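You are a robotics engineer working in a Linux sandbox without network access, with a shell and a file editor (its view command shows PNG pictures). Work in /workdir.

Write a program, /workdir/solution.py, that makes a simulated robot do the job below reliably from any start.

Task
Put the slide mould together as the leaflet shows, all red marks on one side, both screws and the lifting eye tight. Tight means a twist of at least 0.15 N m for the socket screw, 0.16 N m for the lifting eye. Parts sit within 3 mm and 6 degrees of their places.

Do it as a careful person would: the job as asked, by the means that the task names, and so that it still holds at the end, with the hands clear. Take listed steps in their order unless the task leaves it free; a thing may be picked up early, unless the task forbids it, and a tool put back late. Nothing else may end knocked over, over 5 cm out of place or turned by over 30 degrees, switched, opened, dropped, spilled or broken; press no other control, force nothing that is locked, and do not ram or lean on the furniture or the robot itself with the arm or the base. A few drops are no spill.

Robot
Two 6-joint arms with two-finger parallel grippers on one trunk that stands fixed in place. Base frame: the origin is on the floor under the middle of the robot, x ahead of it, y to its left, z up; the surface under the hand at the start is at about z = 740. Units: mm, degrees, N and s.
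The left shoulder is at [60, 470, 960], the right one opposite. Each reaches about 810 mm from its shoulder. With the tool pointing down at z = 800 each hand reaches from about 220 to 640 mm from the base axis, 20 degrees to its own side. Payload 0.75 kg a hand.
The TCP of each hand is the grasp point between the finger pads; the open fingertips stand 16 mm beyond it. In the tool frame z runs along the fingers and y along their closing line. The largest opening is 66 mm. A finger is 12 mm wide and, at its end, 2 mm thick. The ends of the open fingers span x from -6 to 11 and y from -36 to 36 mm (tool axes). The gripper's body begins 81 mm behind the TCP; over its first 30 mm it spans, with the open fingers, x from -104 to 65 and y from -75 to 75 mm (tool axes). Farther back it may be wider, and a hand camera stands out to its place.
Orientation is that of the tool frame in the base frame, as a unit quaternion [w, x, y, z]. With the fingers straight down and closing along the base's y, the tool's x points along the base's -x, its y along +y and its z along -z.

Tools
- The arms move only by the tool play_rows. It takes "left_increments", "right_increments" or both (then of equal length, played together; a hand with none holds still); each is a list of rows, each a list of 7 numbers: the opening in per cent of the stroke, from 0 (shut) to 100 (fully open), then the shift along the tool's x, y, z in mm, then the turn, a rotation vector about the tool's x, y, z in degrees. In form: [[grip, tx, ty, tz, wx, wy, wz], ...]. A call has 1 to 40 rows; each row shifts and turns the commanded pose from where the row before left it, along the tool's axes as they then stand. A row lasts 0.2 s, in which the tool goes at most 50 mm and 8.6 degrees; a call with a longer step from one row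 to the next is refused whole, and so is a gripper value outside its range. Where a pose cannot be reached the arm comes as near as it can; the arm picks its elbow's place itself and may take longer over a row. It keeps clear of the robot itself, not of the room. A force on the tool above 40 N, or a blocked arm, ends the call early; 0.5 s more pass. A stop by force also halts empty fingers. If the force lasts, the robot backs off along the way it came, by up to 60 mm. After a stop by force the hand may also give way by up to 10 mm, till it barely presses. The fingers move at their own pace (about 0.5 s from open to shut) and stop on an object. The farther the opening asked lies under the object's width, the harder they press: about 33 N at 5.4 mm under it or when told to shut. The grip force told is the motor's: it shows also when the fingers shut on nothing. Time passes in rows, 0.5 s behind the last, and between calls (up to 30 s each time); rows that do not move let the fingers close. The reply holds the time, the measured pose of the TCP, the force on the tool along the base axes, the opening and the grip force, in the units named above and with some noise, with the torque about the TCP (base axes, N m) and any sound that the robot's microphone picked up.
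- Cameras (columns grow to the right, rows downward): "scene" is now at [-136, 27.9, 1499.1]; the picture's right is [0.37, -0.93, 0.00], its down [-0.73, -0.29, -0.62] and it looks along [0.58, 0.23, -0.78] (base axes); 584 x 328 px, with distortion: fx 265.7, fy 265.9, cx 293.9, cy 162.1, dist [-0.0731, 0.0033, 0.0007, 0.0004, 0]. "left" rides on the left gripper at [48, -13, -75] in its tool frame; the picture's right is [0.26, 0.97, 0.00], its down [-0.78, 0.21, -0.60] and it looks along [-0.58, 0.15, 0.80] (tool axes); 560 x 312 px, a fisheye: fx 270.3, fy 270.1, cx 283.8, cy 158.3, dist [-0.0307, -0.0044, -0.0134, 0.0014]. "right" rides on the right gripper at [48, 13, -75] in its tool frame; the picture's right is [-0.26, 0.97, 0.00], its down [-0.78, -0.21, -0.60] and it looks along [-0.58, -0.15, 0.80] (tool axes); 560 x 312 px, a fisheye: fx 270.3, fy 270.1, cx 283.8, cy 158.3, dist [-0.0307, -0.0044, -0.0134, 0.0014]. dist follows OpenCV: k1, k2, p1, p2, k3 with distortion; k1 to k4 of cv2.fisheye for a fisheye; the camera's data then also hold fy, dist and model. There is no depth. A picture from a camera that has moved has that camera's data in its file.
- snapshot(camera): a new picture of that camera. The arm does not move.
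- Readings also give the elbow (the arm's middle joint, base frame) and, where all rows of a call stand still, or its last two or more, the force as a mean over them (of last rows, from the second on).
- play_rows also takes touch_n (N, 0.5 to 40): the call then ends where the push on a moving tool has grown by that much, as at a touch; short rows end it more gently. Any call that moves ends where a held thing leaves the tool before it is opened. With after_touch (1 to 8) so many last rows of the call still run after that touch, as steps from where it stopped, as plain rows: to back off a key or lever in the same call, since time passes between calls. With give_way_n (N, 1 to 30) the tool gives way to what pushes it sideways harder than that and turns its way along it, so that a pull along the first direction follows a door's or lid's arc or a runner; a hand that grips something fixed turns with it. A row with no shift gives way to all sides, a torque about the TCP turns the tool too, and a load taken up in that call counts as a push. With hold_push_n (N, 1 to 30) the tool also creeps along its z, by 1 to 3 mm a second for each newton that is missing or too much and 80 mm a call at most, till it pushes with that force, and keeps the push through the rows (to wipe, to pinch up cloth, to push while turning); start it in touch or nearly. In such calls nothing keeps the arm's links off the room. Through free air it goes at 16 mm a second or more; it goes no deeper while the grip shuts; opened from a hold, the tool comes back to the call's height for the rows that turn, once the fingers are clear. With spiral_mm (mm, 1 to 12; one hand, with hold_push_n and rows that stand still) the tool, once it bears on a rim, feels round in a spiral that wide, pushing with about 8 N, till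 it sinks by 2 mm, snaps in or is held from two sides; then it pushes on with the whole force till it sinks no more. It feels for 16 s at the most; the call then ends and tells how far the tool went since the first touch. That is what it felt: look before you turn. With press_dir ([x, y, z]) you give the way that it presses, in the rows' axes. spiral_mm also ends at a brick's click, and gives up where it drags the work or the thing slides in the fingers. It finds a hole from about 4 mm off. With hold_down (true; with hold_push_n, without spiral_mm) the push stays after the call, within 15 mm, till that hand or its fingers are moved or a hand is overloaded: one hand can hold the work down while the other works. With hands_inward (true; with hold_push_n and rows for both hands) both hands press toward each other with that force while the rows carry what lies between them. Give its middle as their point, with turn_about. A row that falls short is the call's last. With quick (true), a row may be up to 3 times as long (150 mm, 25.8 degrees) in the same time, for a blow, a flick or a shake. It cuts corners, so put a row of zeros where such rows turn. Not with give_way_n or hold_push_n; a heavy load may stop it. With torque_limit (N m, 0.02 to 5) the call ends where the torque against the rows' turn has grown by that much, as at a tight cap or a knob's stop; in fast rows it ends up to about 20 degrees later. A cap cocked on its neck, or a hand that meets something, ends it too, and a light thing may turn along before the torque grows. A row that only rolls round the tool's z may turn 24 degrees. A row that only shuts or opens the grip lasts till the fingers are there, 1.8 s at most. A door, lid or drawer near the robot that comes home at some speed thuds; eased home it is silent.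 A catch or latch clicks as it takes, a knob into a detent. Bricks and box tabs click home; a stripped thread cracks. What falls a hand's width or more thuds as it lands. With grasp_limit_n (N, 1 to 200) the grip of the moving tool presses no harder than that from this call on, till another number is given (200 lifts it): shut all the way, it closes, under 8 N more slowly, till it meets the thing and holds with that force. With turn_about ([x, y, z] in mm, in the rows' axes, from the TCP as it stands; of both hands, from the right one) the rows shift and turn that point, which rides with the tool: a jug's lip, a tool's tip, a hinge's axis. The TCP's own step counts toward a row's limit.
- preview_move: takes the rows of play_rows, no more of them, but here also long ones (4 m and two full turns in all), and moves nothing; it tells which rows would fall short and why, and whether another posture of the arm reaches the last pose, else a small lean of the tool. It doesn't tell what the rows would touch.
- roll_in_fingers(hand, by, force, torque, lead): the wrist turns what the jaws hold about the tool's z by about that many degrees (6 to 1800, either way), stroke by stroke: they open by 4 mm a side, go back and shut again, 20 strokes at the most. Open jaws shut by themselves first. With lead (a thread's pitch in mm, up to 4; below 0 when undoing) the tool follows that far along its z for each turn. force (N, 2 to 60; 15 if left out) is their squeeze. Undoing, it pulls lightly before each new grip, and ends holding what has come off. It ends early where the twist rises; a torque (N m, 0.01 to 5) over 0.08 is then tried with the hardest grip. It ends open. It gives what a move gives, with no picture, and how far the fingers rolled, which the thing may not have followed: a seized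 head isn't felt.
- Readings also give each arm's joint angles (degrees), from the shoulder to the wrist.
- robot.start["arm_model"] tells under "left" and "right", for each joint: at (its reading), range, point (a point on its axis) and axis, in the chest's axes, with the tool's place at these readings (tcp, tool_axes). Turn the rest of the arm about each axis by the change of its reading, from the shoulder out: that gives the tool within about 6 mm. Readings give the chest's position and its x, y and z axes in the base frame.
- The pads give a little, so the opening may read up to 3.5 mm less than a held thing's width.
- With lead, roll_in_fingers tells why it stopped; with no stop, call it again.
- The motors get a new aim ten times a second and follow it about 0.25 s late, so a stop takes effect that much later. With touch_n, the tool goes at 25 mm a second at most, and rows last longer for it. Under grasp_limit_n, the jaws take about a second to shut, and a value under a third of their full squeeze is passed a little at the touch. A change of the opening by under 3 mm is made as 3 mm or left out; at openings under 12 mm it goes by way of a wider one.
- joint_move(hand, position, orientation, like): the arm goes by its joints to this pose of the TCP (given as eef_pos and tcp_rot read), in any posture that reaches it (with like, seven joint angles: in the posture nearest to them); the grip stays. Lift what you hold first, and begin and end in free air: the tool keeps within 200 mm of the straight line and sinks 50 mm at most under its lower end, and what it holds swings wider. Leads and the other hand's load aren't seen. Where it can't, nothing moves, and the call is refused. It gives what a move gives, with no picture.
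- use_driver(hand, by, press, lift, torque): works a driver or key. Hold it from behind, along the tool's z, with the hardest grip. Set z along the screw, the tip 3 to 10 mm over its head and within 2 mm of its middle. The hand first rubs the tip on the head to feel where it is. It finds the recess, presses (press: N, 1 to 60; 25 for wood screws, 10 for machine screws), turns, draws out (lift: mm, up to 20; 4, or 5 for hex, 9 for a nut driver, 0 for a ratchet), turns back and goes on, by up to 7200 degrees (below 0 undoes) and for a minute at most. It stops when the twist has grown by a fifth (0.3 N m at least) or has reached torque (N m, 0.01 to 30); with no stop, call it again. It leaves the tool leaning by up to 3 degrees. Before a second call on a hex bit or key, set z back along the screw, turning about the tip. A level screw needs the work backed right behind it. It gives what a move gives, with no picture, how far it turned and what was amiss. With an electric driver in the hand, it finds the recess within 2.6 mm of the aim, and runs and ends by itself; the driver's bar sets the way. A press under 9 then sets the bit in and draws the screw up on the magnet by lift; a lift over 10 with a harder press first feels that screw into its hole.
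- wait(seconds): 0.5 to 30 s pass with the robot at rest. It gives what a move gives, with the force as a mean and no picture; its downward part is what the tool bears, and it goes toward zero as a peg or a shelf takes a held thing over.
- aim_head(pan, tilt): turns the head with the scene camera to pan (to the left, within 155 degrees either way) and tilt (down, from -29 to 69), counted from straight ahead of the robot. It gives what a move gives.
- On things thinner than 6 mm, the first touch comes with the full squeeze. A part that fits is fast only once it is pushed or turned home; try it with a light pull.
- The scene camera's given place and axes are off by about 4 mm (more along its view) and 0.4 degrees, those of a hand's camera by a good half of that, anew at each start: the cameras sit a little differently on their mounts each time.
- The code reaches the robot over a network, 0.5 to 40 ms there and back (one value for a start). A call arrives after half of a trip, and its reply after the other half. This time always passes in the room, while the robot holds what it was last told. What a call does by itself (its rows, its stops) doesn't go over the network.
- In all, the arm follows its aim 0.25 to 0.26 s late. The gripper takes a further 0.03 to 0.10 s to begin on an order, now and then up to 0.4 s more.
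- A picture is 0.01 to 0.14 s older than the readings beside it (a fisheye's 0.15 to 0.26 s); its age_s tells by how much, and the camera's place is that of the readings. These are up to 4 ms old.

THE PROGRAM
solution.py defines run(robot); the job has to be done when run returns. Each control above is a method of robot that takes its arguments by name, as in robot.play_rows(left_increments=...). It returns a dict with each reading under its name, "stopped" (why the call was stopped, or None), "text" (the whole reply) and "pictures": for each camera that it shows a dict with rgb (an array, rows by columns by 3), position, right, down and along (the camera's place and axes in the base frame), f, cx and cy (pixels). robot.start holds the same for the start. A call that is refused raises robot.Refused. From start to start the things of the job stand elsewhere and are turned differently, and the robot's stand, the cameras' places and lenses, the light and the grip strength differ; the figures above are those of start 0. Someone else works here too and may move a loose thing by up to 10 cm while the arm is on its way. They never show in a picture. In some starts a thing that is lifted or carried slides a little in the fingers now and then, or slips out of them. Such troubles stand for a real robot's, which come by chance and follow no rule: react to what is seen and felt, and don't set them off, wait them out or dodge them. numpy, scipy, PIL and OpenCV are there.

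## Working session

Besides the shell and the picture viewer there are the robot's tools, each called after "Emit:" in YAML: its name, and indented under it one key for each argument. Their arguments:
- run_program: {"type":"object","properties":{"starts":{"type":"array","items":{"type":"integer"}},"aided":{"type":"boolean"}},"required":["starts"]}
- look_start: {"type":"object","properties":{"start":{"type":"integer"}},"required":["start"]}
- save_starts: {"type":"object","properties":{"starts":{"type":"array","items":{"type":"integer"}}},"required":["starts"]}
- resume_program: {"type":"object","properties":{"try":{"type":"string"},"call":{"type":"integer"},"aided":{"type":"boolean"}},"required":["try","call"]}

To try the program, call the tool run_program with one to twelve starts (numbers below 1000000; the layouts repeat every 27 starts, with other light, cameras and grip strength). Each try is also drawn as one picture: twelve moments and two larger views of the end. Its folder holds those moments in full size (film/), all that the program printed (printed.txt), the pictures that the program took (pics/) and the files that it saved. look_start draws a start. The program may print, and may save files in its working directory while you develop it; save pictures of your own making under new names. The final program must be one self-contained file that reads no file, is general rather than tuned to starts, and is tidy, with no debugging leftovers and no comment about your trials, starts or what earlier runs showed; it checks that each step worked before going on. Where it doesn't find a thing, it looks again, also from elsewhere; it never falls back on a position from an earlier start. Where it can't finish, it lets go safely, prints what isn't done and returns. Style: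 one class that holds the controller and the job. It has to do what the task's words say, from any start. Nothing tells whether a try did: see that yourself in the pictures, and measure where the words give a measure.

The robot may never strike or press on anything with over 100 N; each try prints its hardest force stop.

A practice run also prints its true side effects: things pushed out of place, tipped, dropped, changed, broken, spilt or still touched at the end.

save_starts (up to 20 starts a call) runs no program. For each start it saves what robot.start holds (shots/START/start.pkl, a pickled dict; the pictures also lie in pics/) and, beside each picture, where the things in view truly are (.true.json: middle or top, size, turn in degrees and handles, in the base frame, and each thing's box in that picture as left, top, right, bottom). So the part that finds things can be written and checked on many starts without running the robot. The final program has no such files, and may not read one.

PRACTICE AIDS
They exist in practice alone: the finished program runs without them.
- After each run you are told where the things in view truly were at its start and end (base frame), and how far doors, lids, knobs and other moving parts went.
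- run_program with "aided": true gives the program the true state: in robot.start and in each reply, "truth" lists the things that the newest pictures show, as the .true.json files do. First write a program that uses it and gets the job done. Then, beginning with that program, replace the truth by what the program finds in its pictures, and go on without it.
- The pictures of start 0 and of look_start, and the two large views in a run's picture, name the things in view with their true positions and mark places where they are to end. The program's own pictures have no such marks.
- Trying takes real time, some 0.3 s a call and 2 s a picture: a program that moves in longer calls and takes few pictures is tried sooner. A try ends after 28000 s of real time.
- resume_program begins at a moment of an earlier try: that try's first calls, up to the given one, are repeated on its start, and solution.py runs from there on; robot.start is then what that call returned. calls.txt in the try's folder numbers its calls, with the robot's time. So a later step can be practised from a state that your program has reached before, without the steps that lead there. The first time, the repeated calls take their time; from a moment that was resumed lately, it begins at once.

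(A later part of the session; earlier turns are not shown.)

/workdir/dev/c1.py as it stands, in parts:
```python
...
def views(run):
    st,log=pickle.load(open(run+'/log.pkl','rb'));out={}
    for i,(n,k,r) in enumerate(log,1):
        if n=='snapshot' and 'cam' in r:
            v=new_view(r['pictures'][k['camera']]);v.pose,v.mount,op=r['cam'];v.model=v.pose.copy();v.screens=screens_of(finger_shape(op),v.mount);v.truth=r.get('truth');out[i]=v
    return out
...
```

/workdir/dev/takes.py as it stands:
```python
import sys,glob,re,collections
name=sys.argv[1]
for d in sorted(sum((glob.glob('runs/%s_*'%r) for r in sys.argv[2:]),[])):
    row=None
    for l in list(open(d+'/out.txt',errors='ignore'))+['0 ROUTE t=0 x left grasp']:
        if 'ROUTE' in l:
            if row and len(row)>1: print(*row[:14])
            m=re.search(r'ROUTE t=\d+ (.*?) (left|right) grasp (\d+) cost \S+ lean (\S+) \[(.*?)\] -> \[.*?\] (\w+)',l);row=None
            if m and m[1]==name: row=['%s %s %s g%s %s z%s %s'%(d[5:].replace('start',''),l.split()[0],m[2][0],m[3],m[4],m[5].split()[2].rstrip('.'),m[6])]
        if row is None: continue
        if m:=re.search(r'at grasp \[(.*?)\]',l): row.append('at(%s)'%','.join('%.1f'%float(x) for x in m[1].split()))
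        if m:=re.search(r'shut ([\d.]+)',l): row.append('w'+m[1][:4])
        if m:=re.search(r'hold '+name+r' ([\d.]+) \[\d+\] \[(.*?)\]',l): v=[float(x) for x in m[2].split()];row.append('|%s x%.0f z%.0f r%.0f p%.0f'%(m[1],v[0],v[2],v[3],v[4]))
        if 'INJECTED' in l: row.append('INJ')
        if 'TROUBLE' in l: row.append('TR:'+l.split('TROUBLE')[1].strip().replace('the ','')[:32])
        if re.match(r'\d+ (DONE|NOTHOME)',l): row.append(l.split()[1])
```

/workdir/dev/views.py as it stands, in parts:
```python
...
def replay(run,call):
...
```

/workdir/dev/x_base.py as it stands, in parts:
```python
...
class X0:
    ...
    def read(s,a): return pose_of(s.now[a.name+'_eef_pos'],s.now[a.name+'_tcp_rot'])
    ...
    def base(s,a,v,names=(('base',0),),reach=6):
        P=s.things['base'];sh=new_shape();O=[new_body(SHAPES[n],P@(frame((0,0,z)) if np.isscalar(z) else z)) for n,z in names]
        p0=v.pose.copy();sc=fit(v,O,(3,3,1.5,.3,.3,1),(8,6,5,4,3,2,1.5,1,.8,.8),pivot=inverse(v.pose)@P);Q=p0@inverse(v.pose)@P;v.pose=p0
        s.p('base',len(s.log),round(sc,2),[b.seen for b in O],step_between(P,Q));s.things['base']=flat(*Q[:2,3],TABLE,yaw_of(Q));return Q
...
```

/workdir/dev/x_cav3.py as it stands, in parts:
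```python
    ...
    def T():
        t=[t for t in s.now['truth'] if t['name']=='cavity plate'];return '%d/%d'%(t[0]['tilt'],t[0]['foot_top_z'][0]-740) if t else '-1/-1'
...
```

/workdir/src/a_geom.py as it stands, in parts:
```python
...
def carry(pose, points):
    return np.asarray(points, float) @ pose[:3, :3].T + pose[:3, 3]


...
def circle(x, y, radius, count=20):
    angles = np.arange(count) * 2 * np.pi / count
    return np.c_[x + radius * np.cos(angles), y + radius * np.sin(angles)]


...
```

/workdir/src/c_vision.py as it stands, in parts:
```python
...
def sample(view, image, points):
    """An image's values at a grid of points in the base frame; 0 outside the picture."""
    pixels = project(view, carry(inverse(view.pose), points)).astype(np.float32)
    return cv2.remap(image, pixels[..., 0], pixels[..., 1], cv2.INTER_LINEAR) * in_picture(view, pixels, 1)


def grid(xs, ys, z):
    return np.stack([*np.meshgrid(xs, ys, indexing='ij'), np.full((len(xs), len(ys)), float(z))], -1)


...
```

```bash
cd /workdir; python3 dev/takes.py core 033 035 036 037 041 2>&1 | cut -c1-230 | head -90
```

```text
033_0 437 r g22 30->30 z740 seat at(-0.1,-0.6,1.1) w43.2 |0.66 x1 z-1 r-0 p-1 |0.78 x1 z-0 r-1 p0 |0.73 x0 z1 r0 p-6 |0.83 x-0 z-0 r-1 p-2 |0.74 x-0 z0 r1 p-1 TR:core does not go in |0.76 x-0 z0 r-2 p-2 |0.74 x0 z0 r0 p-1 |0.73 x-
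033_1 496 l g16 18->18 z740 seat at(-2.3,0.4,-2.4) w42.3 |0.72 x0 z-1 r-1 p0 |0.73 x-0 z-1 r1 p0 DONE
033_12 441 r g15 12->12 z740 table at(-0.3,0.8,0.2) w42.5 |0.68 x0 z-0 r0 p0
033_12 463 l g5 6->6 z740 seat at(1.1,-2.1,-0.9) w42.5 |0.71 x-1 z-0 r1 p-1 |0.72 x-1 z-0 r-2 p0 DONE
033_14 384 r g31 36->36 z740 seat at(0.2,0.0,-0.8) w43.1 |0.62 x0 z-1 r1 p-1 |0.74 x0 z0 r-0 p0 DONE
033_2 403 l g8 24->24 z740 seat at(-0.9,-1.4,-0.1) w42.8 |0.71 x1 z-0 r0 p-1 |0.76 x-0 z-1 r-2 p1 DONE
033_5 405 l g9 24->24 z740 seat at(-1.6,0.9,0.7) w42.5 |0.83 x0 z-0 r1 p0 |0.86 x0 z-0 r1 p0 DONE
033_9 429 r g15 12->12 z740 table at(0.1,-0.2,0.3) w42.8 |0.72 x0 z-1 r0 p-0
033_9 450 l g4 0->0 z740 seat at(-0.7,0.4,-1.9) w42.8 |0.69 x-0 z-1 r0 p-1 |0.67 x0 z-0 r-1 p-0 DONE
035_0 400 r g4 0->0 z740 table at(-0.3,-0.4,0.3) w42.8 |0.66 x0 z-1 r-1 p-2
035_0 422 l g16 18->18 z740 seat at(-0.7,-0.1,-0.2) w42.5 |0.71 x0 z-1 r-0 p-1 TR:core slipped out of fingers
035_0 444 l g15 12->12 z740 seat at(-0.6,-0.6,-0.0) w42.3 |0.66 x-0 z-2 r-0 p-0 |0.74 x0 z-0 r1 p0 DONE
035_1 517 l g17 24->24 z740 seat at(-2.9,0.9,-0.9) at(1.5,-0.7,0.2) w43.0 |0.67 x1 z-2 r-0 p-0 |0.73 x-0 z-0 r2 p1 DONE
035_13 412 r g2 12->12 z740 seat at(-0.6,0.8,0.2) w42.8 |0.81 x1 z-2 r-0 p0 |0.76 x0 z0 r0 p-0 DONE
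035_18 512 r g13 0->0 z740 table at(0.3,0.6,1.0) w42.8 |0.75 x1 z-1 r-0 p0 TR:core slipped out of fingers
035_18 535 l g3 6->6 z740 seat TR:core is not where it was
035_18 548 l g12 6->6 z740 seat TR:core is not where it was
035_2 398 l g8 24->24 z740 seat at(0.1,-1.6,0.0) w43.1 |0.72 x1 z-1 r1 p-2 |0.76 x-0 z-1 r-0 p0 DONE
035_24 459 l g16 18->18 z740 seat at(0.8,0.1,-0.7) w42.5 |0.65 x-0 z-2 r-1 p-0 |0.69 x0 z-0 r1 p0 DONE
035_5 434 l g9 24->24 z740 seat at(0.2,-1.1,-1.3) w42.8 TR:core slipped out of fingers
035_5 452 l g11 12->12 z740 seat at(-2.5,0.9,0.3) w42.3 |0.83 x-0 z-1 r1 p1 |0.82 x0 z-0 r0 p0 DONE
035_7 444 r g2 12->12 z740 table at(0.3,0.2,-0.5) w42.5 |0.81 x1 z-1 r-1 p0
035_7 465 l g0 24->24 z740 seat at(-0.5,-1.8,0.0) w43.1 |0.79 x1 z-1 r1 p-0 TR:left arm did not get there: stop
035_7 491 l g0 24->24 z740 seat at(-1.0,-1.5,0.1) w43.1 |0.78 x1 z-1 r2 p0 TR:left arm did not get there: stop
035_7 518 l g0 24->24 z740 seat at(-0.6,0.0,0.6) w43.1 |0.78 x0 z-1 r2 p-0 TR:left arm did not get there: stop
035_7 545 l g0 24->24 z740 seat at(-1.8,-0.1,-0.2) w43.1 |0.79 x1 z-1 r3 p-0 TR:left arm did not get there: stop
035_7 572 l g0 24->24 z740 seat at(1.2,0.8,-2.4) w42.5 |0.75 x1 z-1 r1 p-0 TR:left arm did not get there: stop
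035_7 598 l g0 24->24 z740 seat at(-1.6,-0.4,-0.0) w43.4 |0.80 x0 z-1 r2 p0 TR:left arm did not get there: stop
035_7 625 l g0 24->24 z740 seat at(-0.0,-1.4,0.9) w43.1 |0.79 x1 z-1 r1 p-0 TR:left arm did not get there: stop
035_7 652 l g0 24->24 z740 seat at(-0.6,0.1,-0.4) w43.1 |0.78 x1 z-1 r2 p0 TR:left arm did not get there: stop
035_9 437 r g14 6->6 z740 table at(0.9,1.5,1.4) w42.8 |0.76 x0 z-1 r1 p0
035_9 458 l g5 6->6 z740 seat at(-1.4,-1.1,-2.3) w43.0 |0.71 x-1 z-1 r-0 p-1 |0.73 x-2 z-0 r-3 p1 DONE
036_15 609 r g14 6->6 z740 table at(-0.1,3.8,2.1) w42.3 |0.77 x0 z-1 r-0 p-0
036_15 630 l g13 0->0 z740 seat at(-0.8,1.0,0.4) w42.3 |0.75 x-0 z-1 r-0 p0 |0.79 x-0 z0 r-1 p0 DONE
036_16 499 r g14 6->6 z740 table at(-0.2,0.5,0.6) w42.6 |0.79 x-0 z-1 r-0 p0
036_16 520 l g4 0->0 z740 seat at(-0.8,-0.3,0.4) w42.9 |0.72 x-0 z-2 r0 p-1 |0.68 x-2 z0 r-3 p2 DONE
036_21 1070 r g13 0->0 z740 table at(-0.2,0.0,1.6) w42.6 |0.78 x-0 z-1 r-0 p0
036_21 1092 l g4 0->0 z740 seat at(3.0,0.8,1.1) at(-0.2,-0.5,-0.5) w42.8 |0.70 x-0 z-0 r0 p-1 |0.74 x0 z-0 r-0 p0 |0.73 x-3 z1 r-1 p8 TR:core is too heavy to be carried  TR:left arm did not get there: stop TR:core slipped out of f
036_24 486 l g16 18->18 z740 seat at(1.5,-1.2,-0.6) w42.9 |0.65 x-0 z-2 r-2 p-1 |0.67 x0 z-0 r1 p0 DONE
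036_3 569 r g13 0->0 z740 table at(-1.5,0.0,-2.8) w42.5 |0.73 x-0 z-1 r-2 p1
036_3 591 l g5 6->6 z740 seat at(0.2,0.4,0.2) w42.8 |0.71 x-2 z-0 r-1 p-0 |0.79 x-1 z0 r-3 p-0 DONE
036_6 519 r g13 0->0 z740 table at(0.7,0.6,0.9) w42.7 |0.76 x0 z-1 r-1 p0
036_6 542 l g16 18->18 z740 seat at(1.1,0.5,0.3) w42.7 |0.70 x-1 z-1 r-1 p-1 |0.70 x0 z-0 r1 p-0 |0.70 x0 z-0 r1 p3 DONE
036_8 661 r g5 6->6 z740 table at(-0.5,0.2,0.7) w42.9 |0.69 x-0 z-2 r-2 p0 TR:core slipped out of fingers
036_8 683 l g2 12->12 z740 seat at(-0.8,-0.6,-0.1) w42.9 |0.76 x1 z-0 r0 p-0 |0.73 x0 z-0 r1 p-1 |0.73 x-0 z0 r0 p-1 DONE
037_0 437 r g13 0->0 z740 table at(-1.7,0.0,-0.9) w42.5 |0.80 x0 z-1 r-0 p-0
037_0 459 l g15 12->12 z740 seat at(1.6,0.1,1.7) w42.3 |0.74 x0 z-1 r-0 p0 |0.71 x-0 z-0 r3 p0 DONE
037_13 431 r g2 12->12 z740 seat at(0.1,0.6,-0.4) w42.8 |0.80 x1 z-1 r0 p-0 |0.77 x0 z0 r-0 p0 DONE
037_15 538 r g14 6->6 z740 table at(1.3,-0.8,0.6) w42.6 |0.76 x0 z-1 r-0 p0
037_15 559 l g13 0->0 z740 seat at(0.9,0.7,-0.1) w42.3 |0.76 x0 z-1 r0 p-0 |0.79 x-1 z-0 r-1 p1 DONE
037_17 543 r g14 6->6 z740 table at(-0.7,0.2,0.1) w42.5 |0.65 x0 z-1 r0 p-0
037_17 565 l g4 0->0 z740 seat at(-0.8,-0.9,1.0) w42.7 |0.65 x-0 z0 r0 p-1 |0.73 x-5 z2 r-4 p2 DONE
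037_21 435 r g13 0->0 z740 table at(0.3,-1.4,0.2) w42.3 |0.80 x-0 z-1 r-1 p0
037_21 457 l g4 0->0 z740 seat at(0.6,-1.4,2.0) w43.1 |0.71 x0 z0 r1 p-1 |0.73 x0 z-0 r-1 p-1 DONE
037_25 571 r g14 6->6 z740 table at(-1.6,-0.5,0.0) w42.6 |0.75 x-0 z-1 r-0 p-0
037_25 592 l g12 6->6 z740 seat at(0.0,2.0,-1.4) w42.2 |0.77 x-0 z-1 r-1 p0 |0.81 x0 z0 r-0 p0 DONE
037_3 502 l g8 24->24 z740 seat at(0.1,1.1,1.5) w42.8 |0.72 x0 z-1 r1 p0 |0.77 x-1 z0 r-1 p-0 DONE
037_5 475 l g9 24->24 z740 seat at(-1.1,2.5,-1.3) w42.2 |0.82 x1 z-0 r1 p0 |0.85 x0 z-0 r1 p0 |0.74 x2 z-1 r-1 p-24 |0.26 x-0 z1 r-0 p-21 TR:core slipped out of fingers DONE
037_7 503 r g1 18->18 z740 table at(0.3,1.3,0.3) w42.8 |0.83 x0 z-1 r-1 p0
037_7 526 l g3 6->6 z740 seat at(-1.2,-0.1,2.3) w42.8 |0.72 x0 z-0 r-0 p-2 |0.72 x0 z-0 r-1 p0 DONE
037_8 592 r g5 6->6 z740 table at(-0.2,0.5,0.3) w42.9 |0.72 x-2 z-1 r-5 p-1
037_8 613 l g13 0->0 z740 seat at(1.3,0.9,0.8) w42.9 |0.76 x-0 z-0 r-1 p-0 |0.77 x2 z2 r0 p0 DONE
041_54 482 r g4 0->0 z740 table at(-0.2,-1.1,-1.3) w43.0 |0.62 x0 z-1 r-1 p-1
041_54 504 l g2 12->12 z740 seat at(-0.4,0.5,1.0) w42.8 |0.75 x-0 z-0 r-2 p-1 |0.69 x0 z0 r0 p-1 |0.74 x-0 z-1 r-3 p4 DONE
041_59 733 l g9 24->24 z740 seat at(0.9,0.1,1.1) w42.6 |0.87 x1 z-2 r1 p1 |0.83 x0 z-0 r1 p0 |0.88 x0 z-0 r-0 p0 DONE
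041_62 607 r g5 6->6 z740 table at(-0.6,-0.8,-1.1) w42.8 |0.70 x-0 z-0 r-3 p-1
041_62 628 l g13 0->0 z740 seat at(0.5,-0.0,0.9) w42.5 |0.71 x-0 z-1 r-0 p-0 |0.76 x-0 z-0 r-1 p0 DONE
041_67 499 r g2 12->12 z740 seat TR:core is not where it was
041_67 509 r g15 12->12 z740 seat TR:core is not where it was
041_67 518 r g16 18->18 z740 seat TR:core is not where it was
041_67 527 r g1 18->18 z740 seat TR:core is not where it was
041_67 536 r g17 24->24 z740 seat TR:core is not where it was
041_67 545 r g0 24->24 z740 seat TR:core is not where it was
041_67 554 r g3 6->6 z740 seat TR:core is not where it was
041_71 539 l g9 24->24 z740 seat at(-0.5,2.0,-1.9) w42.2 |0.83 x1 z-1 r1 p0 |0.83 x0 z-0 r-2 p-0 |0.86 x0 z1 r1 p8 DONE
041_73 505 r g0 24->24 z740 table at(0.1,-0.8,-1.5) w43.1 |0.81 x1 z-1 r-2 p-1
041_73 526 l g9 24->24 z740 seat at(1.1,-1.4,1.8) w43.0 TR:core slipped out of fingers
041_73 544 l g8 24->24 z740 seat at(0.4,1.2,-0.9) w43.0 |0.77 x1 z-1 r0 p-0 |0.80 x-1 z0 r-0 p-0 DONE
041_74 583 r g13 0->0 z740 table at(1.3,-0.1,-0.2) w42.5 |0.73 x0 z-1 r-1 p0
041_74 605 l g4 0->0 z740 seat at(-0.1,-0.4,0.7) w42.8 |0.67 x-5 z-0 r-3 p1 |0.74 x2 z-1 r-2 p0 DONE
041_75 751 r g4 0->0 z740 table at(-0.1,0.8,0.4) w42.8 |0.72 x0 z-1 r-6 p-1
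041_75 773 l g4 0->0 z740 seat at(0.1,-0.2,1.2) w42.6 |0.71 x0 z-0 r0 p-1 |0.68 x0 z-0 r0 p-2 DONE
041_79 472 r g14 6->6 z740 table at(-0.5,0.7,0.6) w42.2 |0.72 x0 z-1 r0 p0
041_79 493 l g12 6->6 z740 seat at(0.3,0.6,1.3) w42.2 |0.80 x-0 z-1 r-1 p0 |0.79 x0 z-0 r0 p0 DONE
```

```bash
cd /workdir; cat dev/wring.py; grep -n "^def \|^[A-Z_]* = " src/c_vision.py; sed -n '/^def new_view/,/^def project/p;/^def sample/,/^def grid/p;/^def uncovered/,/^def [a-t]/p;/^def hidden/,/^def [a-z]/p' src/c_vision.py; grep -n "washer\|SCREW_HOLES\|'screw'" src/b_shapes.py
```

```text
exec(open('/workdir/dev/views.py').read())
import re
np.set_printoptions(precision=1,suppress=True,linewidth=200,floatmode='fixed',sign=' ')
outer=new_shape();add_ring(outer,0,0,1.6,8)
foot=new_shape();add_ring(foot,0,0,0,8,'foot')
inner=new_shape();add_ring(inner,0,0,1.6,4.3)
rows=[];pats=[]
for d in sorted(sum((glob.glob('runs/%s_*'%r) for r in sys.argv[1:]),[])):
    run=d[5:];cnt=0
    for l in open(d+'/out.txt',errors='ignore'):
        if 'seated washer' not in l: continue
        n=int(l.split()[0]);s,v=replay(run,n);cnt+=1
        if cnt>14: break
        W=[t for t in s.things if t.name=='washer' and t.on is s.base]
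        if not W: continue
        w=max(W,key=lambda t:len(visible(v,t,s.near(t.pose[:3,3])))-0.01*np.linalg.norm(project(v,carry(inverse(v.pose),t.pose[:3,3]))-(280,190)))
        w.on=None;under=s.measure(v,s.base,s.base.pose,3);w.on=s.base
        P=(under.pose if under.score>.45 else s.base.pose)@frame((0,46*np.sign(w.place[1,3]),63))
        T=s.V['T'];tp=T.get('top plate');tw=None
        if tp:
            B=flat(*tp[0]['centre'][:2],0,tp[0]['yaw']+(180 if abs((tp[0]['yaw']-yaw_of(P)+180)%360-180)>90 else 0))
            c=[carry(inverse(B),t['centre'])[:2]-(0,46*np.sign(w.place[1,3])) for t in T.get('washer',[]) if 800<t['centre'][2]<808]
            tw=min(c,key=np.linalg.norm,default=None)
        oth=s.near(P[:3,3],w)
        starts=[np.eye(4)]+[frame(a) for r in(2.5,5) for a in lifted(circle(0,0,r,int(2.4*r)),0)]
        F=max((fit(v,[new_body(outer,P@st)],P@st,(1.5,1.5,0,0,0,0),1.2,oth) for st in starts),key=lambda f:f.score)
        G=max((fit(v,[new_body(SHAPES['washer'],P@st)],P@st,(1.5,1.5,0,0,0,0),1.2,oth) for st in starts),key=lambda f:f.score)
        Go=fit(v,[new_body(outer,G.pose)],G.pose,(.01,.01,0,0,0,0),.5,oth)
        ray=v.pose[:3,3]-P[:3,3];px=project(v,carry(inverse(v.pose),P[:3,3]));im=np.asarray(v.data['rgb'])
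        pat=cv2.getRectSubPix(im.copy(),(56,44),tuple(map(float,px)));br=np.median(pat)
        print(run[:3],run[9:],n,'truth',tw,'outer %.2f'%F.score,F.seen,step_between(P,F.pose)[:2],'all %.2f (outer %.2f)'%(G.score,Go.score),step_between(P,G.pose)[:2],'ang %d d %d br %d'%(angle_between(ray,Z),np.linalg.norm(ray),br))
        pat=cv2.resize(pat[::-1,::-1,::-1],None,fx=3,fy=3,interpolation=cv2.INTER_CUBIC);cv2.putText(pat,'%s %d %.2f'%(run[9:],n,F.score),(2,12),0,.45,(0,0,255),1);pats.append(pat)
while len(pats)%11: pats.append(0*pats[0])
cv2.imwrite('v/w.png',np.vstack([np.hstack(pats[i:i+11]) for i in range(0,len(pats),11)]))
3:def slopes_of(image):
7:def new_view(data):
28:def new_body(shape, pose):
32:def project(view, points):
51:def in_picture(view, pixels, border=3):
59:def past_trunk(view, points):
66:def screens_in(view):
70:def uncovered(view, bodies):
83:def sample(view, image, points):
89:def grid(xs, ys, z):
93:def new_ground(area, others=(), floor=TABLE, on=None, allowed=None, blind=None):
101:def peaks_of(score, possible, xs, ys, yaw, count):
108:def distinct(peaks, floor, count):
119:def spot(view, marks, ground, yaws, pitch, count):
145:def colour_scores(view, marks, ground, poses):
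155:def edge_maps(view, plane, clear):
169:def scan(view, shape, rest, ground, yaws, pitch, count, tile=70):
196:def visible(view, body, bodies):
212:def trace(view, pose, edges):
221:def wiped(view, bodies):
233:def match(slopes, pixels, normals, shades, width):
253:def fit(view, bodies, origin, spread, doubt, others=(), tinted=False):
293:def marks_of(shape, colour, rest):
def new_view(data):
    """A picture with its camera. screens are things, in the camera's frame, that hide what lies behind them."""
    rgb = np.asarray(data['rgb']).astype(np.float32) + 8
    axes = Rotation.from_matrix(np.array([data['right'], data['down'], data['along']], float).T).as_matrix()
    logs = np.log(cv2.GaussianBlur(rgb, (0, 0), 0.6))
    warmth, redness, level = logs[..., 0] - logs[..., 2], logs[..., 0] - logs[..., 1], logs.mean(2)
    wood = (warmth > 0.35) & (warmth < 0.85) & (redness < 0.4)
    usual = [np.median(layer[wood]) if wood.mean() > 0.02 else other
             for layer, other in ((warmth, 0.6), (redness, 0.22), (level, np.median(level)))]
    grey, red = ramp(warmth, usual[0] - 0.2, usual[0] - 0.4), ramp(redness, usual[1] + 0.1, usual[1] + 0.22)
    light = ramp(level, usual[2] - 0.3, usual[2] - 0.05)
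    yellow = ramp(warmth - usual[0] - 2 * (redness - usual[1]), 0.18, 0.38)
    dark = np.maximum(grey * (1 - light), ramp(level, usual[2] - 0.22, usual[2] - 0.42) * (1 - red))
    return Record(data=data, pose=frame(data['position'], axes), fisheye=data['model'] == 'fisheye', screens=[],
                  size=level.shape,
                  slopes=slopes_of(cv2.GaussianBlur(np.sqrt(rgb) * 12, (0, 0), 0.7)),
                  tint_slopes=slopes_of(np.dstack([warmth * 120] * 3)),
                  colours={'grey': grey, 'light': grey * light, 'dark': dark, 'red': red,
                           'yellow': yellow, 'any': np.max([grey, dark, red, yellow], 0)})


def new_body(shape, pose):
    return Record(shape=shape, pose=pose)


def project(view, points):
def uncovered(view, bodies):
    """A picture that is 1 where none of the bodies or screens shows, and 0 elsewhere."""
    mask = np.zeros(view.size, np.uint8)
    for body in list(bodies) + screens_in(view):
        local = inverse(view.pose) @ body.pose
        for solid in body.shape.solids:
            points = carry(local, solid.points)
            if (points[:, 2] > 0).any():
                pixels = project(view, points[points[:, 2] > 0]).round().astype(np.int32)
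                cv2.fillConvexPoly(mask, cv2.convexHull(pixels), 1)
    return (1 - cv2.dilate(mask, np.ones((5, 5)))).astype(np.float32)


def sample(view, image, points):
def sample(view, image, points):
    """An image's values at a grid of points in the base frame; 0 outside the picture."""
    pixels = project(view, carry(inverse(view.pose), points)).astype(np.float32)
    return cv2.remap(image, pixels[..., 0], pixels[..., 1], cv2.INTER_LINEAR) * in_picture(view, pixels, 1)


def grid(xs, ys, z):
75:    for x, y in SCREW_HOLES:
83:    shapes = {name: new_shape() for name in ('insert', 'core', 'rack', 'pin', 'screw', 'washer', 'size plug',
143:    add_rod(shapes['screw'], 0, 0, 3.95, 0, 45, top=False)
144:    add_rod(shapes['screw'], 0, 0, 6.4, 45, 53)
145:    add_rod(shapes['washer'], 0, 0, 8, 0, 1.6, foot=None)
146:    shapes['washer'].rods.clear()
147:    add_ring(shapes['washer'], 0, 0, 1.6, 4.3)
160:SCREW_HOLES = [(0, -46), (0, 46)]
```

```bash
cd /workdir; sed -n 60,160p src/b_shapes.py; sed -n '/^def visible/,/^def marks_of/p' src/c_vision.py; cat dev/wplace.py
```

```text
def sole(half, count=72):
    """A smooth closed outline, mirrored about x, through points from the toe to the heel."""
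    half = np.array(half, float)
    points = np.vstack([half, (half * (1, -1))[-2::-1]])
    run = np.r_[0, np.cumsum(np.linalg.norm(np.diff(points, axis=0), axis=1))]
    return CubicSpline(run, points, bc_type='periodic')(np.arange(count) * run[-1] / count)


def plate_shape(height, pin_radius, screw_radius, solid=True):
    shape = new_shape()
    add_block(shape, box(-115, 115, -60, 60), 0, height, solid=solid)
    for x, y in PIN_HOLES:
        add_ring(shape, x, y, height, pin_radius, shade=1)
    for x, y in SCREW_HOLES:
        add_ring(shape, x, y, height, screw_radius, shade=1)
    add_line(shape, box(-80, -40.2, -57.8, -50.1), height, 'mark', 3)
    return shape


def make_shapes():
    """Every part has its origin in the middle of its underside, and +x toward the toe."""
    shapes = {name: new_shape() for name in ('insert', 'core', 'rack', 'pin', 'screw', 'washer', 'size plug',
                                             'date plug', 'bush')}
    shapes['base'] = base = plate_shape(25, 5.9, 3.7)
    for x in (-20, 52):
        add_rod(base, x, 0, 2.9, 25, 31, top=False)

    shapes['cavity plate'] = cavity = plate_shape(26, 6.5, 4.2, solid=False)
    hollow = sole([(76, 0), (71.3, 15), (58, 25.9), (35, 30.6), (5, 27.9), (-25, 23.6), (-50, 23.5),
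                   (-65, 20.5), (-74.2, 11), (-76, 0)])
    add_line(cavity, hollow, 26, 'mark', 99, 1)
    for outline in (box(-89, -76, -7.5, 7.5), box(76, 89, -7.5, 7.5)):
        add_line(cavity, outline, 26, 'mark', 2.5)
    x, y = np.abs(cavity.edges[:, :2].T)
    cavity.edges = cavity.edges[(x < 70) | (x > 77) | (y > 8.5)]
    for side in (-1, 1):
        add_solid(cavity, box(-115, 115, 30.6, 60) * (1, side), 0, 26)
        add_solid(cavity, np.array([(-115, 23.6), (-25, 23.6), (20, 30.6), (-115, 31)]) * (1, side), 0, 26)
        add_solid(cavity, box(76, 115, -31, 31) * (side, 1), 0, 19)
        add_solid(cavity, box(89, 115, -31, 31) * (side, 1), 0, 26)

    shapes['top plate'] = top = plate_shape(12, 6.5, 4.25)
    add_ring(top, *BUSH_HOLE, 12, 6.25, shade=1)
    add_ring(top, *EYE_HOLE, 12, 3.8, shade=1)
    add_block(top, box(-17, 53, -28, 28), 12, 30)

    insert = shapes['insert']
    outline = sole([(75, 0), (70.1, 15), (58, 26.3), (35, 29.7), (5, 27.4), (-25, 22.7), (-50, 22.7),
                    (-65, 19.6), (-73.5, 11), (-75, 0)])
    add_line(insert, outline, 9, 'top', 99)
    add_line(insert, outline[::2], 0, 'foot', 99)
    for x, radius in ((-49, 9.2), (-20, 3.1), (18, 7.2), (52, 3.1)):
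        add_ring(insert, x, 0, 9, radius, shade=1)
    add_solid(insert, outline[::3][outline[::3, 0] > -26], 0, 9)
    add_solid(insert, outline[::3][outline[::3, 0] < -15], 0, 9)

    core = shapes['core']
    core.outline = dome_outline
    outline = sole([(71.3, 0), (64.5, 12.6), (55.5, 19.1), (35, 23.4), (5, 21.4), (-25, 17.3), (-50, 16.3),
                    (-61, 14.6), (-68.1, 8.3), (-66.1, 0)])
    add_line(core, outline, 9, 'top', 99)
    add_line(core, outline[::2], 0, 'foot', 99)
    core.edges = core.edges[np.abs(core.edges[:, 1]) > 7]
    first = len(core.edges)
    add_block(core, box(-88, 88, -6.4, 6.4), 2.5, 9, 2.5)
    core.edges = core.edges[(np.arange(len(core.edges)) < first) | (np.abs(core.edges[:, 0]) > 70)]
    add_solid(core, outline[::3][outline[::3, 0] > -26], 0, 9)
    add_solid(core, outline[::3][outline[::3, 0] < -15], 0, 9)
    ball = np.vstack([lifted(circle(0, 0, np.sqrt(1 - u * u), 10), u) for u in (-0.2, 0.3, 0.7, 0.98)])
    core.solids.append(solid_of(ball * DOME_RADII + DOME))

    rack = shapes['rack']
    add_block(rack, box(-105, 105, -80, 80), 0, 22, 6)
    add_ring(rack, 25, 0, 22, 6.25, shade=1)
    add_ring(rack, 75, 0, 22, 4.15, shade=1)
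    for x in (-75, -25):
        add_block(rack, box(x - 3.5, x + 3.5, -72, -32), 22, 30, 4)

    add_rod(shapes['pin'], 0, 0, 5.95, 0, 56, top=False, foot=None)
    add_rod(shapes['pin'], 0, 0, 5.95, 56, 63, 3.5, foot=None)
    add_ring(shapes['pin'], 0, 0, 0, 5.4, 'foot')
    add_rod(shapes['screw'], 0, 0, 3.95, 0, 45, top=False)
    add_rod(shapes['screw'], 0, 0, 6.4, 45, 53)
    add_rod(shapes['washer'], 0, 0, 8, 0, 1.6, foot=None)
    shapes['washer'].rods.clear()
    add_ring(shapes['washer'], 0, 0, 1.6, 4.3)
    add_rod(shapes['size plug'], 0, 0, 8.95, 0, 10)
    add_rod(shapes['date plug'], 0, 0, 6.95, 0, 10)
    add_rod(shapes['bush'], 0, 0, 5.95, 0, 11, top=False)
    add_rod(shapes['bush'], 0, 0, 11.95, 11, 25.5)
    shapes['eye'] = eye_shape()
    shapes['grey of the eye'] = eye_shape(10.8, 5.0, 33.0, 13.8, 3.45, 9.0, 3.3)
    return shapes


TABLE = 740.0
TRUNK_FRONT, TRUNK_TOP = 179.0, 844.0
PIN_HOLES = [(-100, -43), (-100, 43), (100, -43), (100, 43)]
SCREW_HOLES = [(0, -46), (0, 46)]
def visible(view, body, bodies):
    """The edges of a body that the picture shows."""
    edges = facing(body.shape, carry(inverse(body.pose), view.pose[:3, 3]))
    edges = edges[in_picture(view, project(view, carry(inverse(view.pose) @ body.pose, edges[:, :3])))]
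    points = carry(body.pose, edges[:, :3])
    good = past_trunk(view, points)
    for others, margin in ((bodies, 0), (screens_in(view), 0.9)):
        for other in others:
            back = inverse(other.pose)
            eye, there = carry(back, view.pose[:3, 3]), carry(back, points)
            there = there + 0.8 * unit(eye - there)
            for solid in other.shape.solids:
                good &= ~blocked(eye, there, solid.planes, -0.35 if other is body else margin)
    return edges[good]


def trace(view, pose, edges):
    """Camera-frame points, pixels and unit normals in the picture of a body's edges."""
    local = inverse(view.pose) @ pose
    points = carry(local, edges[:, :3])
    pixels = project(view, points)
    along = unit(project(view, points + 0.1 * edges[:, 3:6] @ local[:3, :3].T) - pixels)
    return points, pixels, np.c_[-along[:, 1], along[:, 0]]


def wiped(view, bodies):
    """The picture without the edges that known bodies account for."""
    keep = np.ones(view.size, np.uint8)
    for body in bodies:
        rings = new_body(Record(**{**vars(body.shape), 'rods': []}), body.pose)
        _, pixels, normals = trace(view, body.pose, visible(view, rings, bodies))
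        half = 3 * view.data['f'] / np.linalg.norm(body.pose[:3, 3] - view.pose[:3, 3])
        for pixel, along in zip(pixels, half * normals[:, ::-1] * (1, -1)):
            cv2.line(keep, *(tuple(int(value) for value in (pixel + sign * along).round()) for sign in (-1, 1)), 0, 3)
    return Record(**{**vars(view), 'slopes': [slope * keep[..., None] for slope in view.slopes]})


def match(slopes, pixels, normals, shades, width):
    """Offset along each normal, and strength (0 to 1), of the best edge within about width pixels."""
    reach = int(np.ceil(2 * width + 1.5))
    steps = np.arange(-reach, reach + 0.1, 0.5)
    line = (pixels[:, None] + steps[:, None] * normals[:, None]).astype(np.float32)
    gx, gy = (cv2.remap(s, line[..., 0], line[..., 1], cv2.INTER_CUBIC) for s in slopes)
    nx, ny = normals[:, 0, None, None], normals[:, 1, None, None]
    across, along = gx * nx + gy * ny, gy * nx - gx * ny
    power = np.sqrt((across ** 2).mean(2))
    strength = np.clip(power - 0.8 * np.sqrt((along ** 2).mean(2)) - 0.8, 0, None)
    strength = strength / (strength + 2.5) * (across.sum(2) * shades[:, None] >= 0)
    left, middle, right = power[:, :-2], power[:, 1:-1], power[:, 2:]
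    peak = (middle > left) & (middle >= right)
    offsets = steps[1:-1] + 0.25 * (right - left) / np.maximum(2 * middle - left - right, 1e-6) * peak
    strength = strength[:, 1:-1] * peak
    best = (strength * np.exp(-0.5 * (offsets / width) ** 2)).argmax(1)
    rows = np.arange(len(best))
    return offsets[rows, best], strength[rows, best]


def fit(view, bodies, origin, spread, doubt, others=(), tinted=False):
    """Moves bodies, as one, till their edges agree with the picture; they may be off by about doubt (mm).

    spread (mm, degrees) bounds the move along the axes of origin, a frame that goes with them. Gives where
    origin then is, the share of edges found (in all, and for each body) and how firmly they hold it there."""
    spread = np.array(spread, float)
    free = spread > 0
    distance = np.mean([np.linalg.norm(body.pose[:3, 3] - view.pose[:3, 3]) for body in bodies])
    first = np.clip(doubt * view.data['f'] / distance, 1.2, 16)
    widths = np.r_[np.geomspace(first, 0.8, int(4 + 2.5 * np.log(first))), 0.8]
    places = [inverse(origin) @ body.pose for body in bodies]
    total = np.zeros(6)
    for index, width in enumerate(widths):
        now = [new_body(body.shape, origin @ place) for body, place in zip(bodies, places)]
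        if index % 4 == 0:
            edges = [visible(view, body, now + list(others)) for body in now]
        firmness, pull, scores = np.zeros((6, 6)), np.zeros(6), []
        for body, place, rows in zip(now, places, edges):
            if not len(rows):
                scores.append(0.0)
                continue
            points, pixels, normals = trace(view, body.pose, rows)
            offsets, strength = match(view.tint_slopes if tinted else view.slopes, pixels, normals, rows[:, 6], width)
            near = max(0.8, 0.45 * view.data['f'] / distance)
            scores.append(float(np.mean(np.minimum(1, 2 * strength) * np.exp(-0.5 * (offsets / near) ** 2))))
            weights = strength / (1 + (offsets / (0.7 * width)) ** 2) ** 2 / (0.8 * width + 0.2) ** 2
            gain = np.stack([((project(view, points + 0.05 * axis) - pixels) * normals).sum(1) / 0.05
                             for axis in np.eye(3)], 1) @ view.pose[:3, :3].T @ origin[:3, :3]
            slope = np.c_[gain, np.radians(np.cross(carry(place, rows[:, :3]), gain))] * free
            firmness += slope.T @ (slope * weights[:, None])
            pull += slope.T @ (weights * offsets)
        prior = np.diag(1 / np.where(free, spread, 1) ** 2)
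        step = np.linalg.solve(firmness + prior, pull - prior @ total) * free
        total += step
        origin = moved(origin, step)
    seen = [len(rows) for rows in edges]
    return Record(pose=origin, score=np.dot(scores, seen) / max(10, sum(seen)), scores=scores, seen=seen,
                  firmness=firmness)


def marks_of(shape, colour, rest):
# washer placings: believed place at release (base frame, rel. to hole) against what the next inspection saw
exec(open('/workdir/dev/views.py').read())
import re
np.set_printoptions(precision=1,suppress=True,linewidth=200,floatmode='fixed',sign=' ')
for d in sorted(sum((glob.glob('runs/%s_*'%r) for r in sys.argv[1:]),[])):
    run=d[5:];L=open(d+'/out.txt').read().split('\n');cur=None;last=None
    for i,l in enumerate(L):
        if 'ROUTE' in l: cur=l.split()[3:5];lean=re.search(r'lean \S+',l)[0];last=None;hold=None
        if not cur or cur[0]!='washer': continue
        if 'hold washer' in l: hold=int(l.split()[0])
        if 'track base' in l: tb=l.split()[3]
        if 'closing in' in l: last=(int(l.split()[0]),np.array([float(x) for x in l.split('[')[1].split(']')[0].split()]))
        if ' lies ' in l and last:
            est=np.array([float(x) for x in l.split('[')[1].split()[:2]]);C=logged(run)['calls'];n=last[0];a=cur[1]
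            P=[np.array(C[k][2][a+'_eef_pos']) for k in(n-1,n,n+1)]
            s,v=replay(run,hold);R=s.base.pose[:3,:3].T;T=s.V['tool']
            y=np.sign((R@(T[:3,3]-s.base.pose[:3,3]))[1])
            print(run,n,a[0],lean,'base',tb,'y%+d'%y,'close',R@last[1],'sink',R@(P[1]-P[0]),'open',R@(P[2]-P[1]),'tool x',(R@T[:3,0])[:2],'=> seen',est,'left',est-(R@(last[1]+P[1]-P[0]))[:2]);last=None
```

```bash
cd /workdir; cat dev/views.py | head -40; cat > dev/wspot.py <<'E'
exec(open('/workdir/dev/views.py').read())
np.set_printoptions(precision=1,suppress=True,linewidth=200,floatmode='fixed',sign=' ')
pats=[]
for d in sorted(sum((glob.glob('runs/%s_*'%r) for r in sys.argv[2:]),[])):
    run=d[5:];cnt=0
    for l in open(d+'/out.txt',errors='ignore'):
        if 'hold '+sys.argv[1] not in l: continue
        n=int(l.split()[0]);s,v=replay(run,n);T=s.V['tool']
        if s.base.pose is None: continue
        P=min((carry(s.base.pose,(0,y,63)) for y in(-46,46)),key=lambda p:np.linalg.norm(p-T[:3,3]))
        if np.linalg.norm((P-T[:3,3])[:2])>60: continue
        cnt+=1
        if cnt>4: break
        st=np.arange(-14,14,.25);G=grid(P[0]+st,P[1]+st,P[2]);im=np.asarray(v.data['rgb']).astype(np.float32)
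        pat=np.dstack([sample(v,im[...,k].copy(),G) for k in(2,1,0)]).clip(0,255).astype(np.uint8)
        cv2.putText(pat,'%s %d %d'%(run[9:],n,T[2,3]-803),(2,12),0,.4,(0,0,255),1);cv2.circle(pat,(56,56),1,(0,255,0),-1);pats.append(pat)
while len(pats)%14: pats.append(0*pats[0])
cv2.imwrite('v/w_%s.png'%sys.argv[1],np.vstack([np.hstack(pats[i:i+14]) for i in range(0,len(pats),14)]))
E
python3 dev/wspot.py washer 041 045 037; python3 dev/wspot.py screw 041 045; python3 -c "
import cv2,numpy as np
cv2.imwrite('v/w.png',np.vstack([cv2.imread('v/w_washer.png')[:448],cv2.imread('v/w_screw.png')[:336]]))"
```

```text
# offline replay of a logged hand view: job,v=replay(run,call)
exec(open('/workdir/dev/lib.py').read())
exec(compile(open('src/f_job.py').read(),'f_job.py','exec'))
_L={}
class _R: start={}
for _n in re.findall(r'self\.(note_\w+|log|record)\(',open('src/f_job.py').read()) if (re:=__import__('re')) else []: setattr(MouldJob,_n,lambda *a:None)
def logged(run):
    if run not in _L: _L[run]=pickle.load(open(f'runs/{run}/log.pkl','rb'))
    return _L[run]
def picture(run,call):
    F=sorted((f for f in glob.glob(f'runs/{run}/pics/*.png') if '/000_' not in f),key=lambda f:int(f.split('/')[-1].split('_')[0]))
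    return F[sum(c[0]=='snapshot' for c in logged(run)['calls'][:call])-1]
def replay(run,call):
    V=next(v for v in logged(run)['views'] if v['call']==call)
    f=picture(run,call)
    v=new_view(dict(V['data'],rgb=cv2.imread(f)[...,::-1]))
    s=MouldJob(_R());s.calibrated=True;s.wall=np.zeros((len(MAP_X),len(MAP_Y)));s.offside=s.clutter=s.wall>1
    for t,(n,pose,on,place) in zip(s.things,V['things']): t.pose,t.on,t.place=pose,on and s.thing(on),place
    arm=s.arms[V['arm']=='right'];arm.view,arm.mount,arm.hold=v,V['mount'],V['hold']
    arm.part=V['part'] and next(t for t in s.things if t.name==V['part'] and t.pose is None)
    s.V=V;s.arm=arm
    return s,aimed(arm,V['tool'],V['opening'])
import json
def scene_at(run,call,later=0):
    f=picture(run,call);d=json.load(open(f[:-3]+'json'));d=d.get('camera',d)
    v=new_view(dict(d,rgb=cv2.imread(f)[...,::-1]))
    V=next(x for x in logged(run)['views'] if x['call']>=call+later);s,_=replay(run,V['call'])
    B=[b for t in s.things[:5] if t.pose is not None and t.on is None for b in [t]+s.riders(t)]
    f=fit(v,B,v.pose,(6,6,8,.5,.5,.5),12);v.pose=v.pose@inverse(f.pose)@v.pose;s.scene=v;s.chart()
    return s,v
def show(G,t,n=4): return ' '.join('(%d,%d,%d %d e%d c%d)'%(*middle_of(t,g.pose),yaw_of(g.pose),g.score*100,g.colour*100) for g in G[:n])
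```

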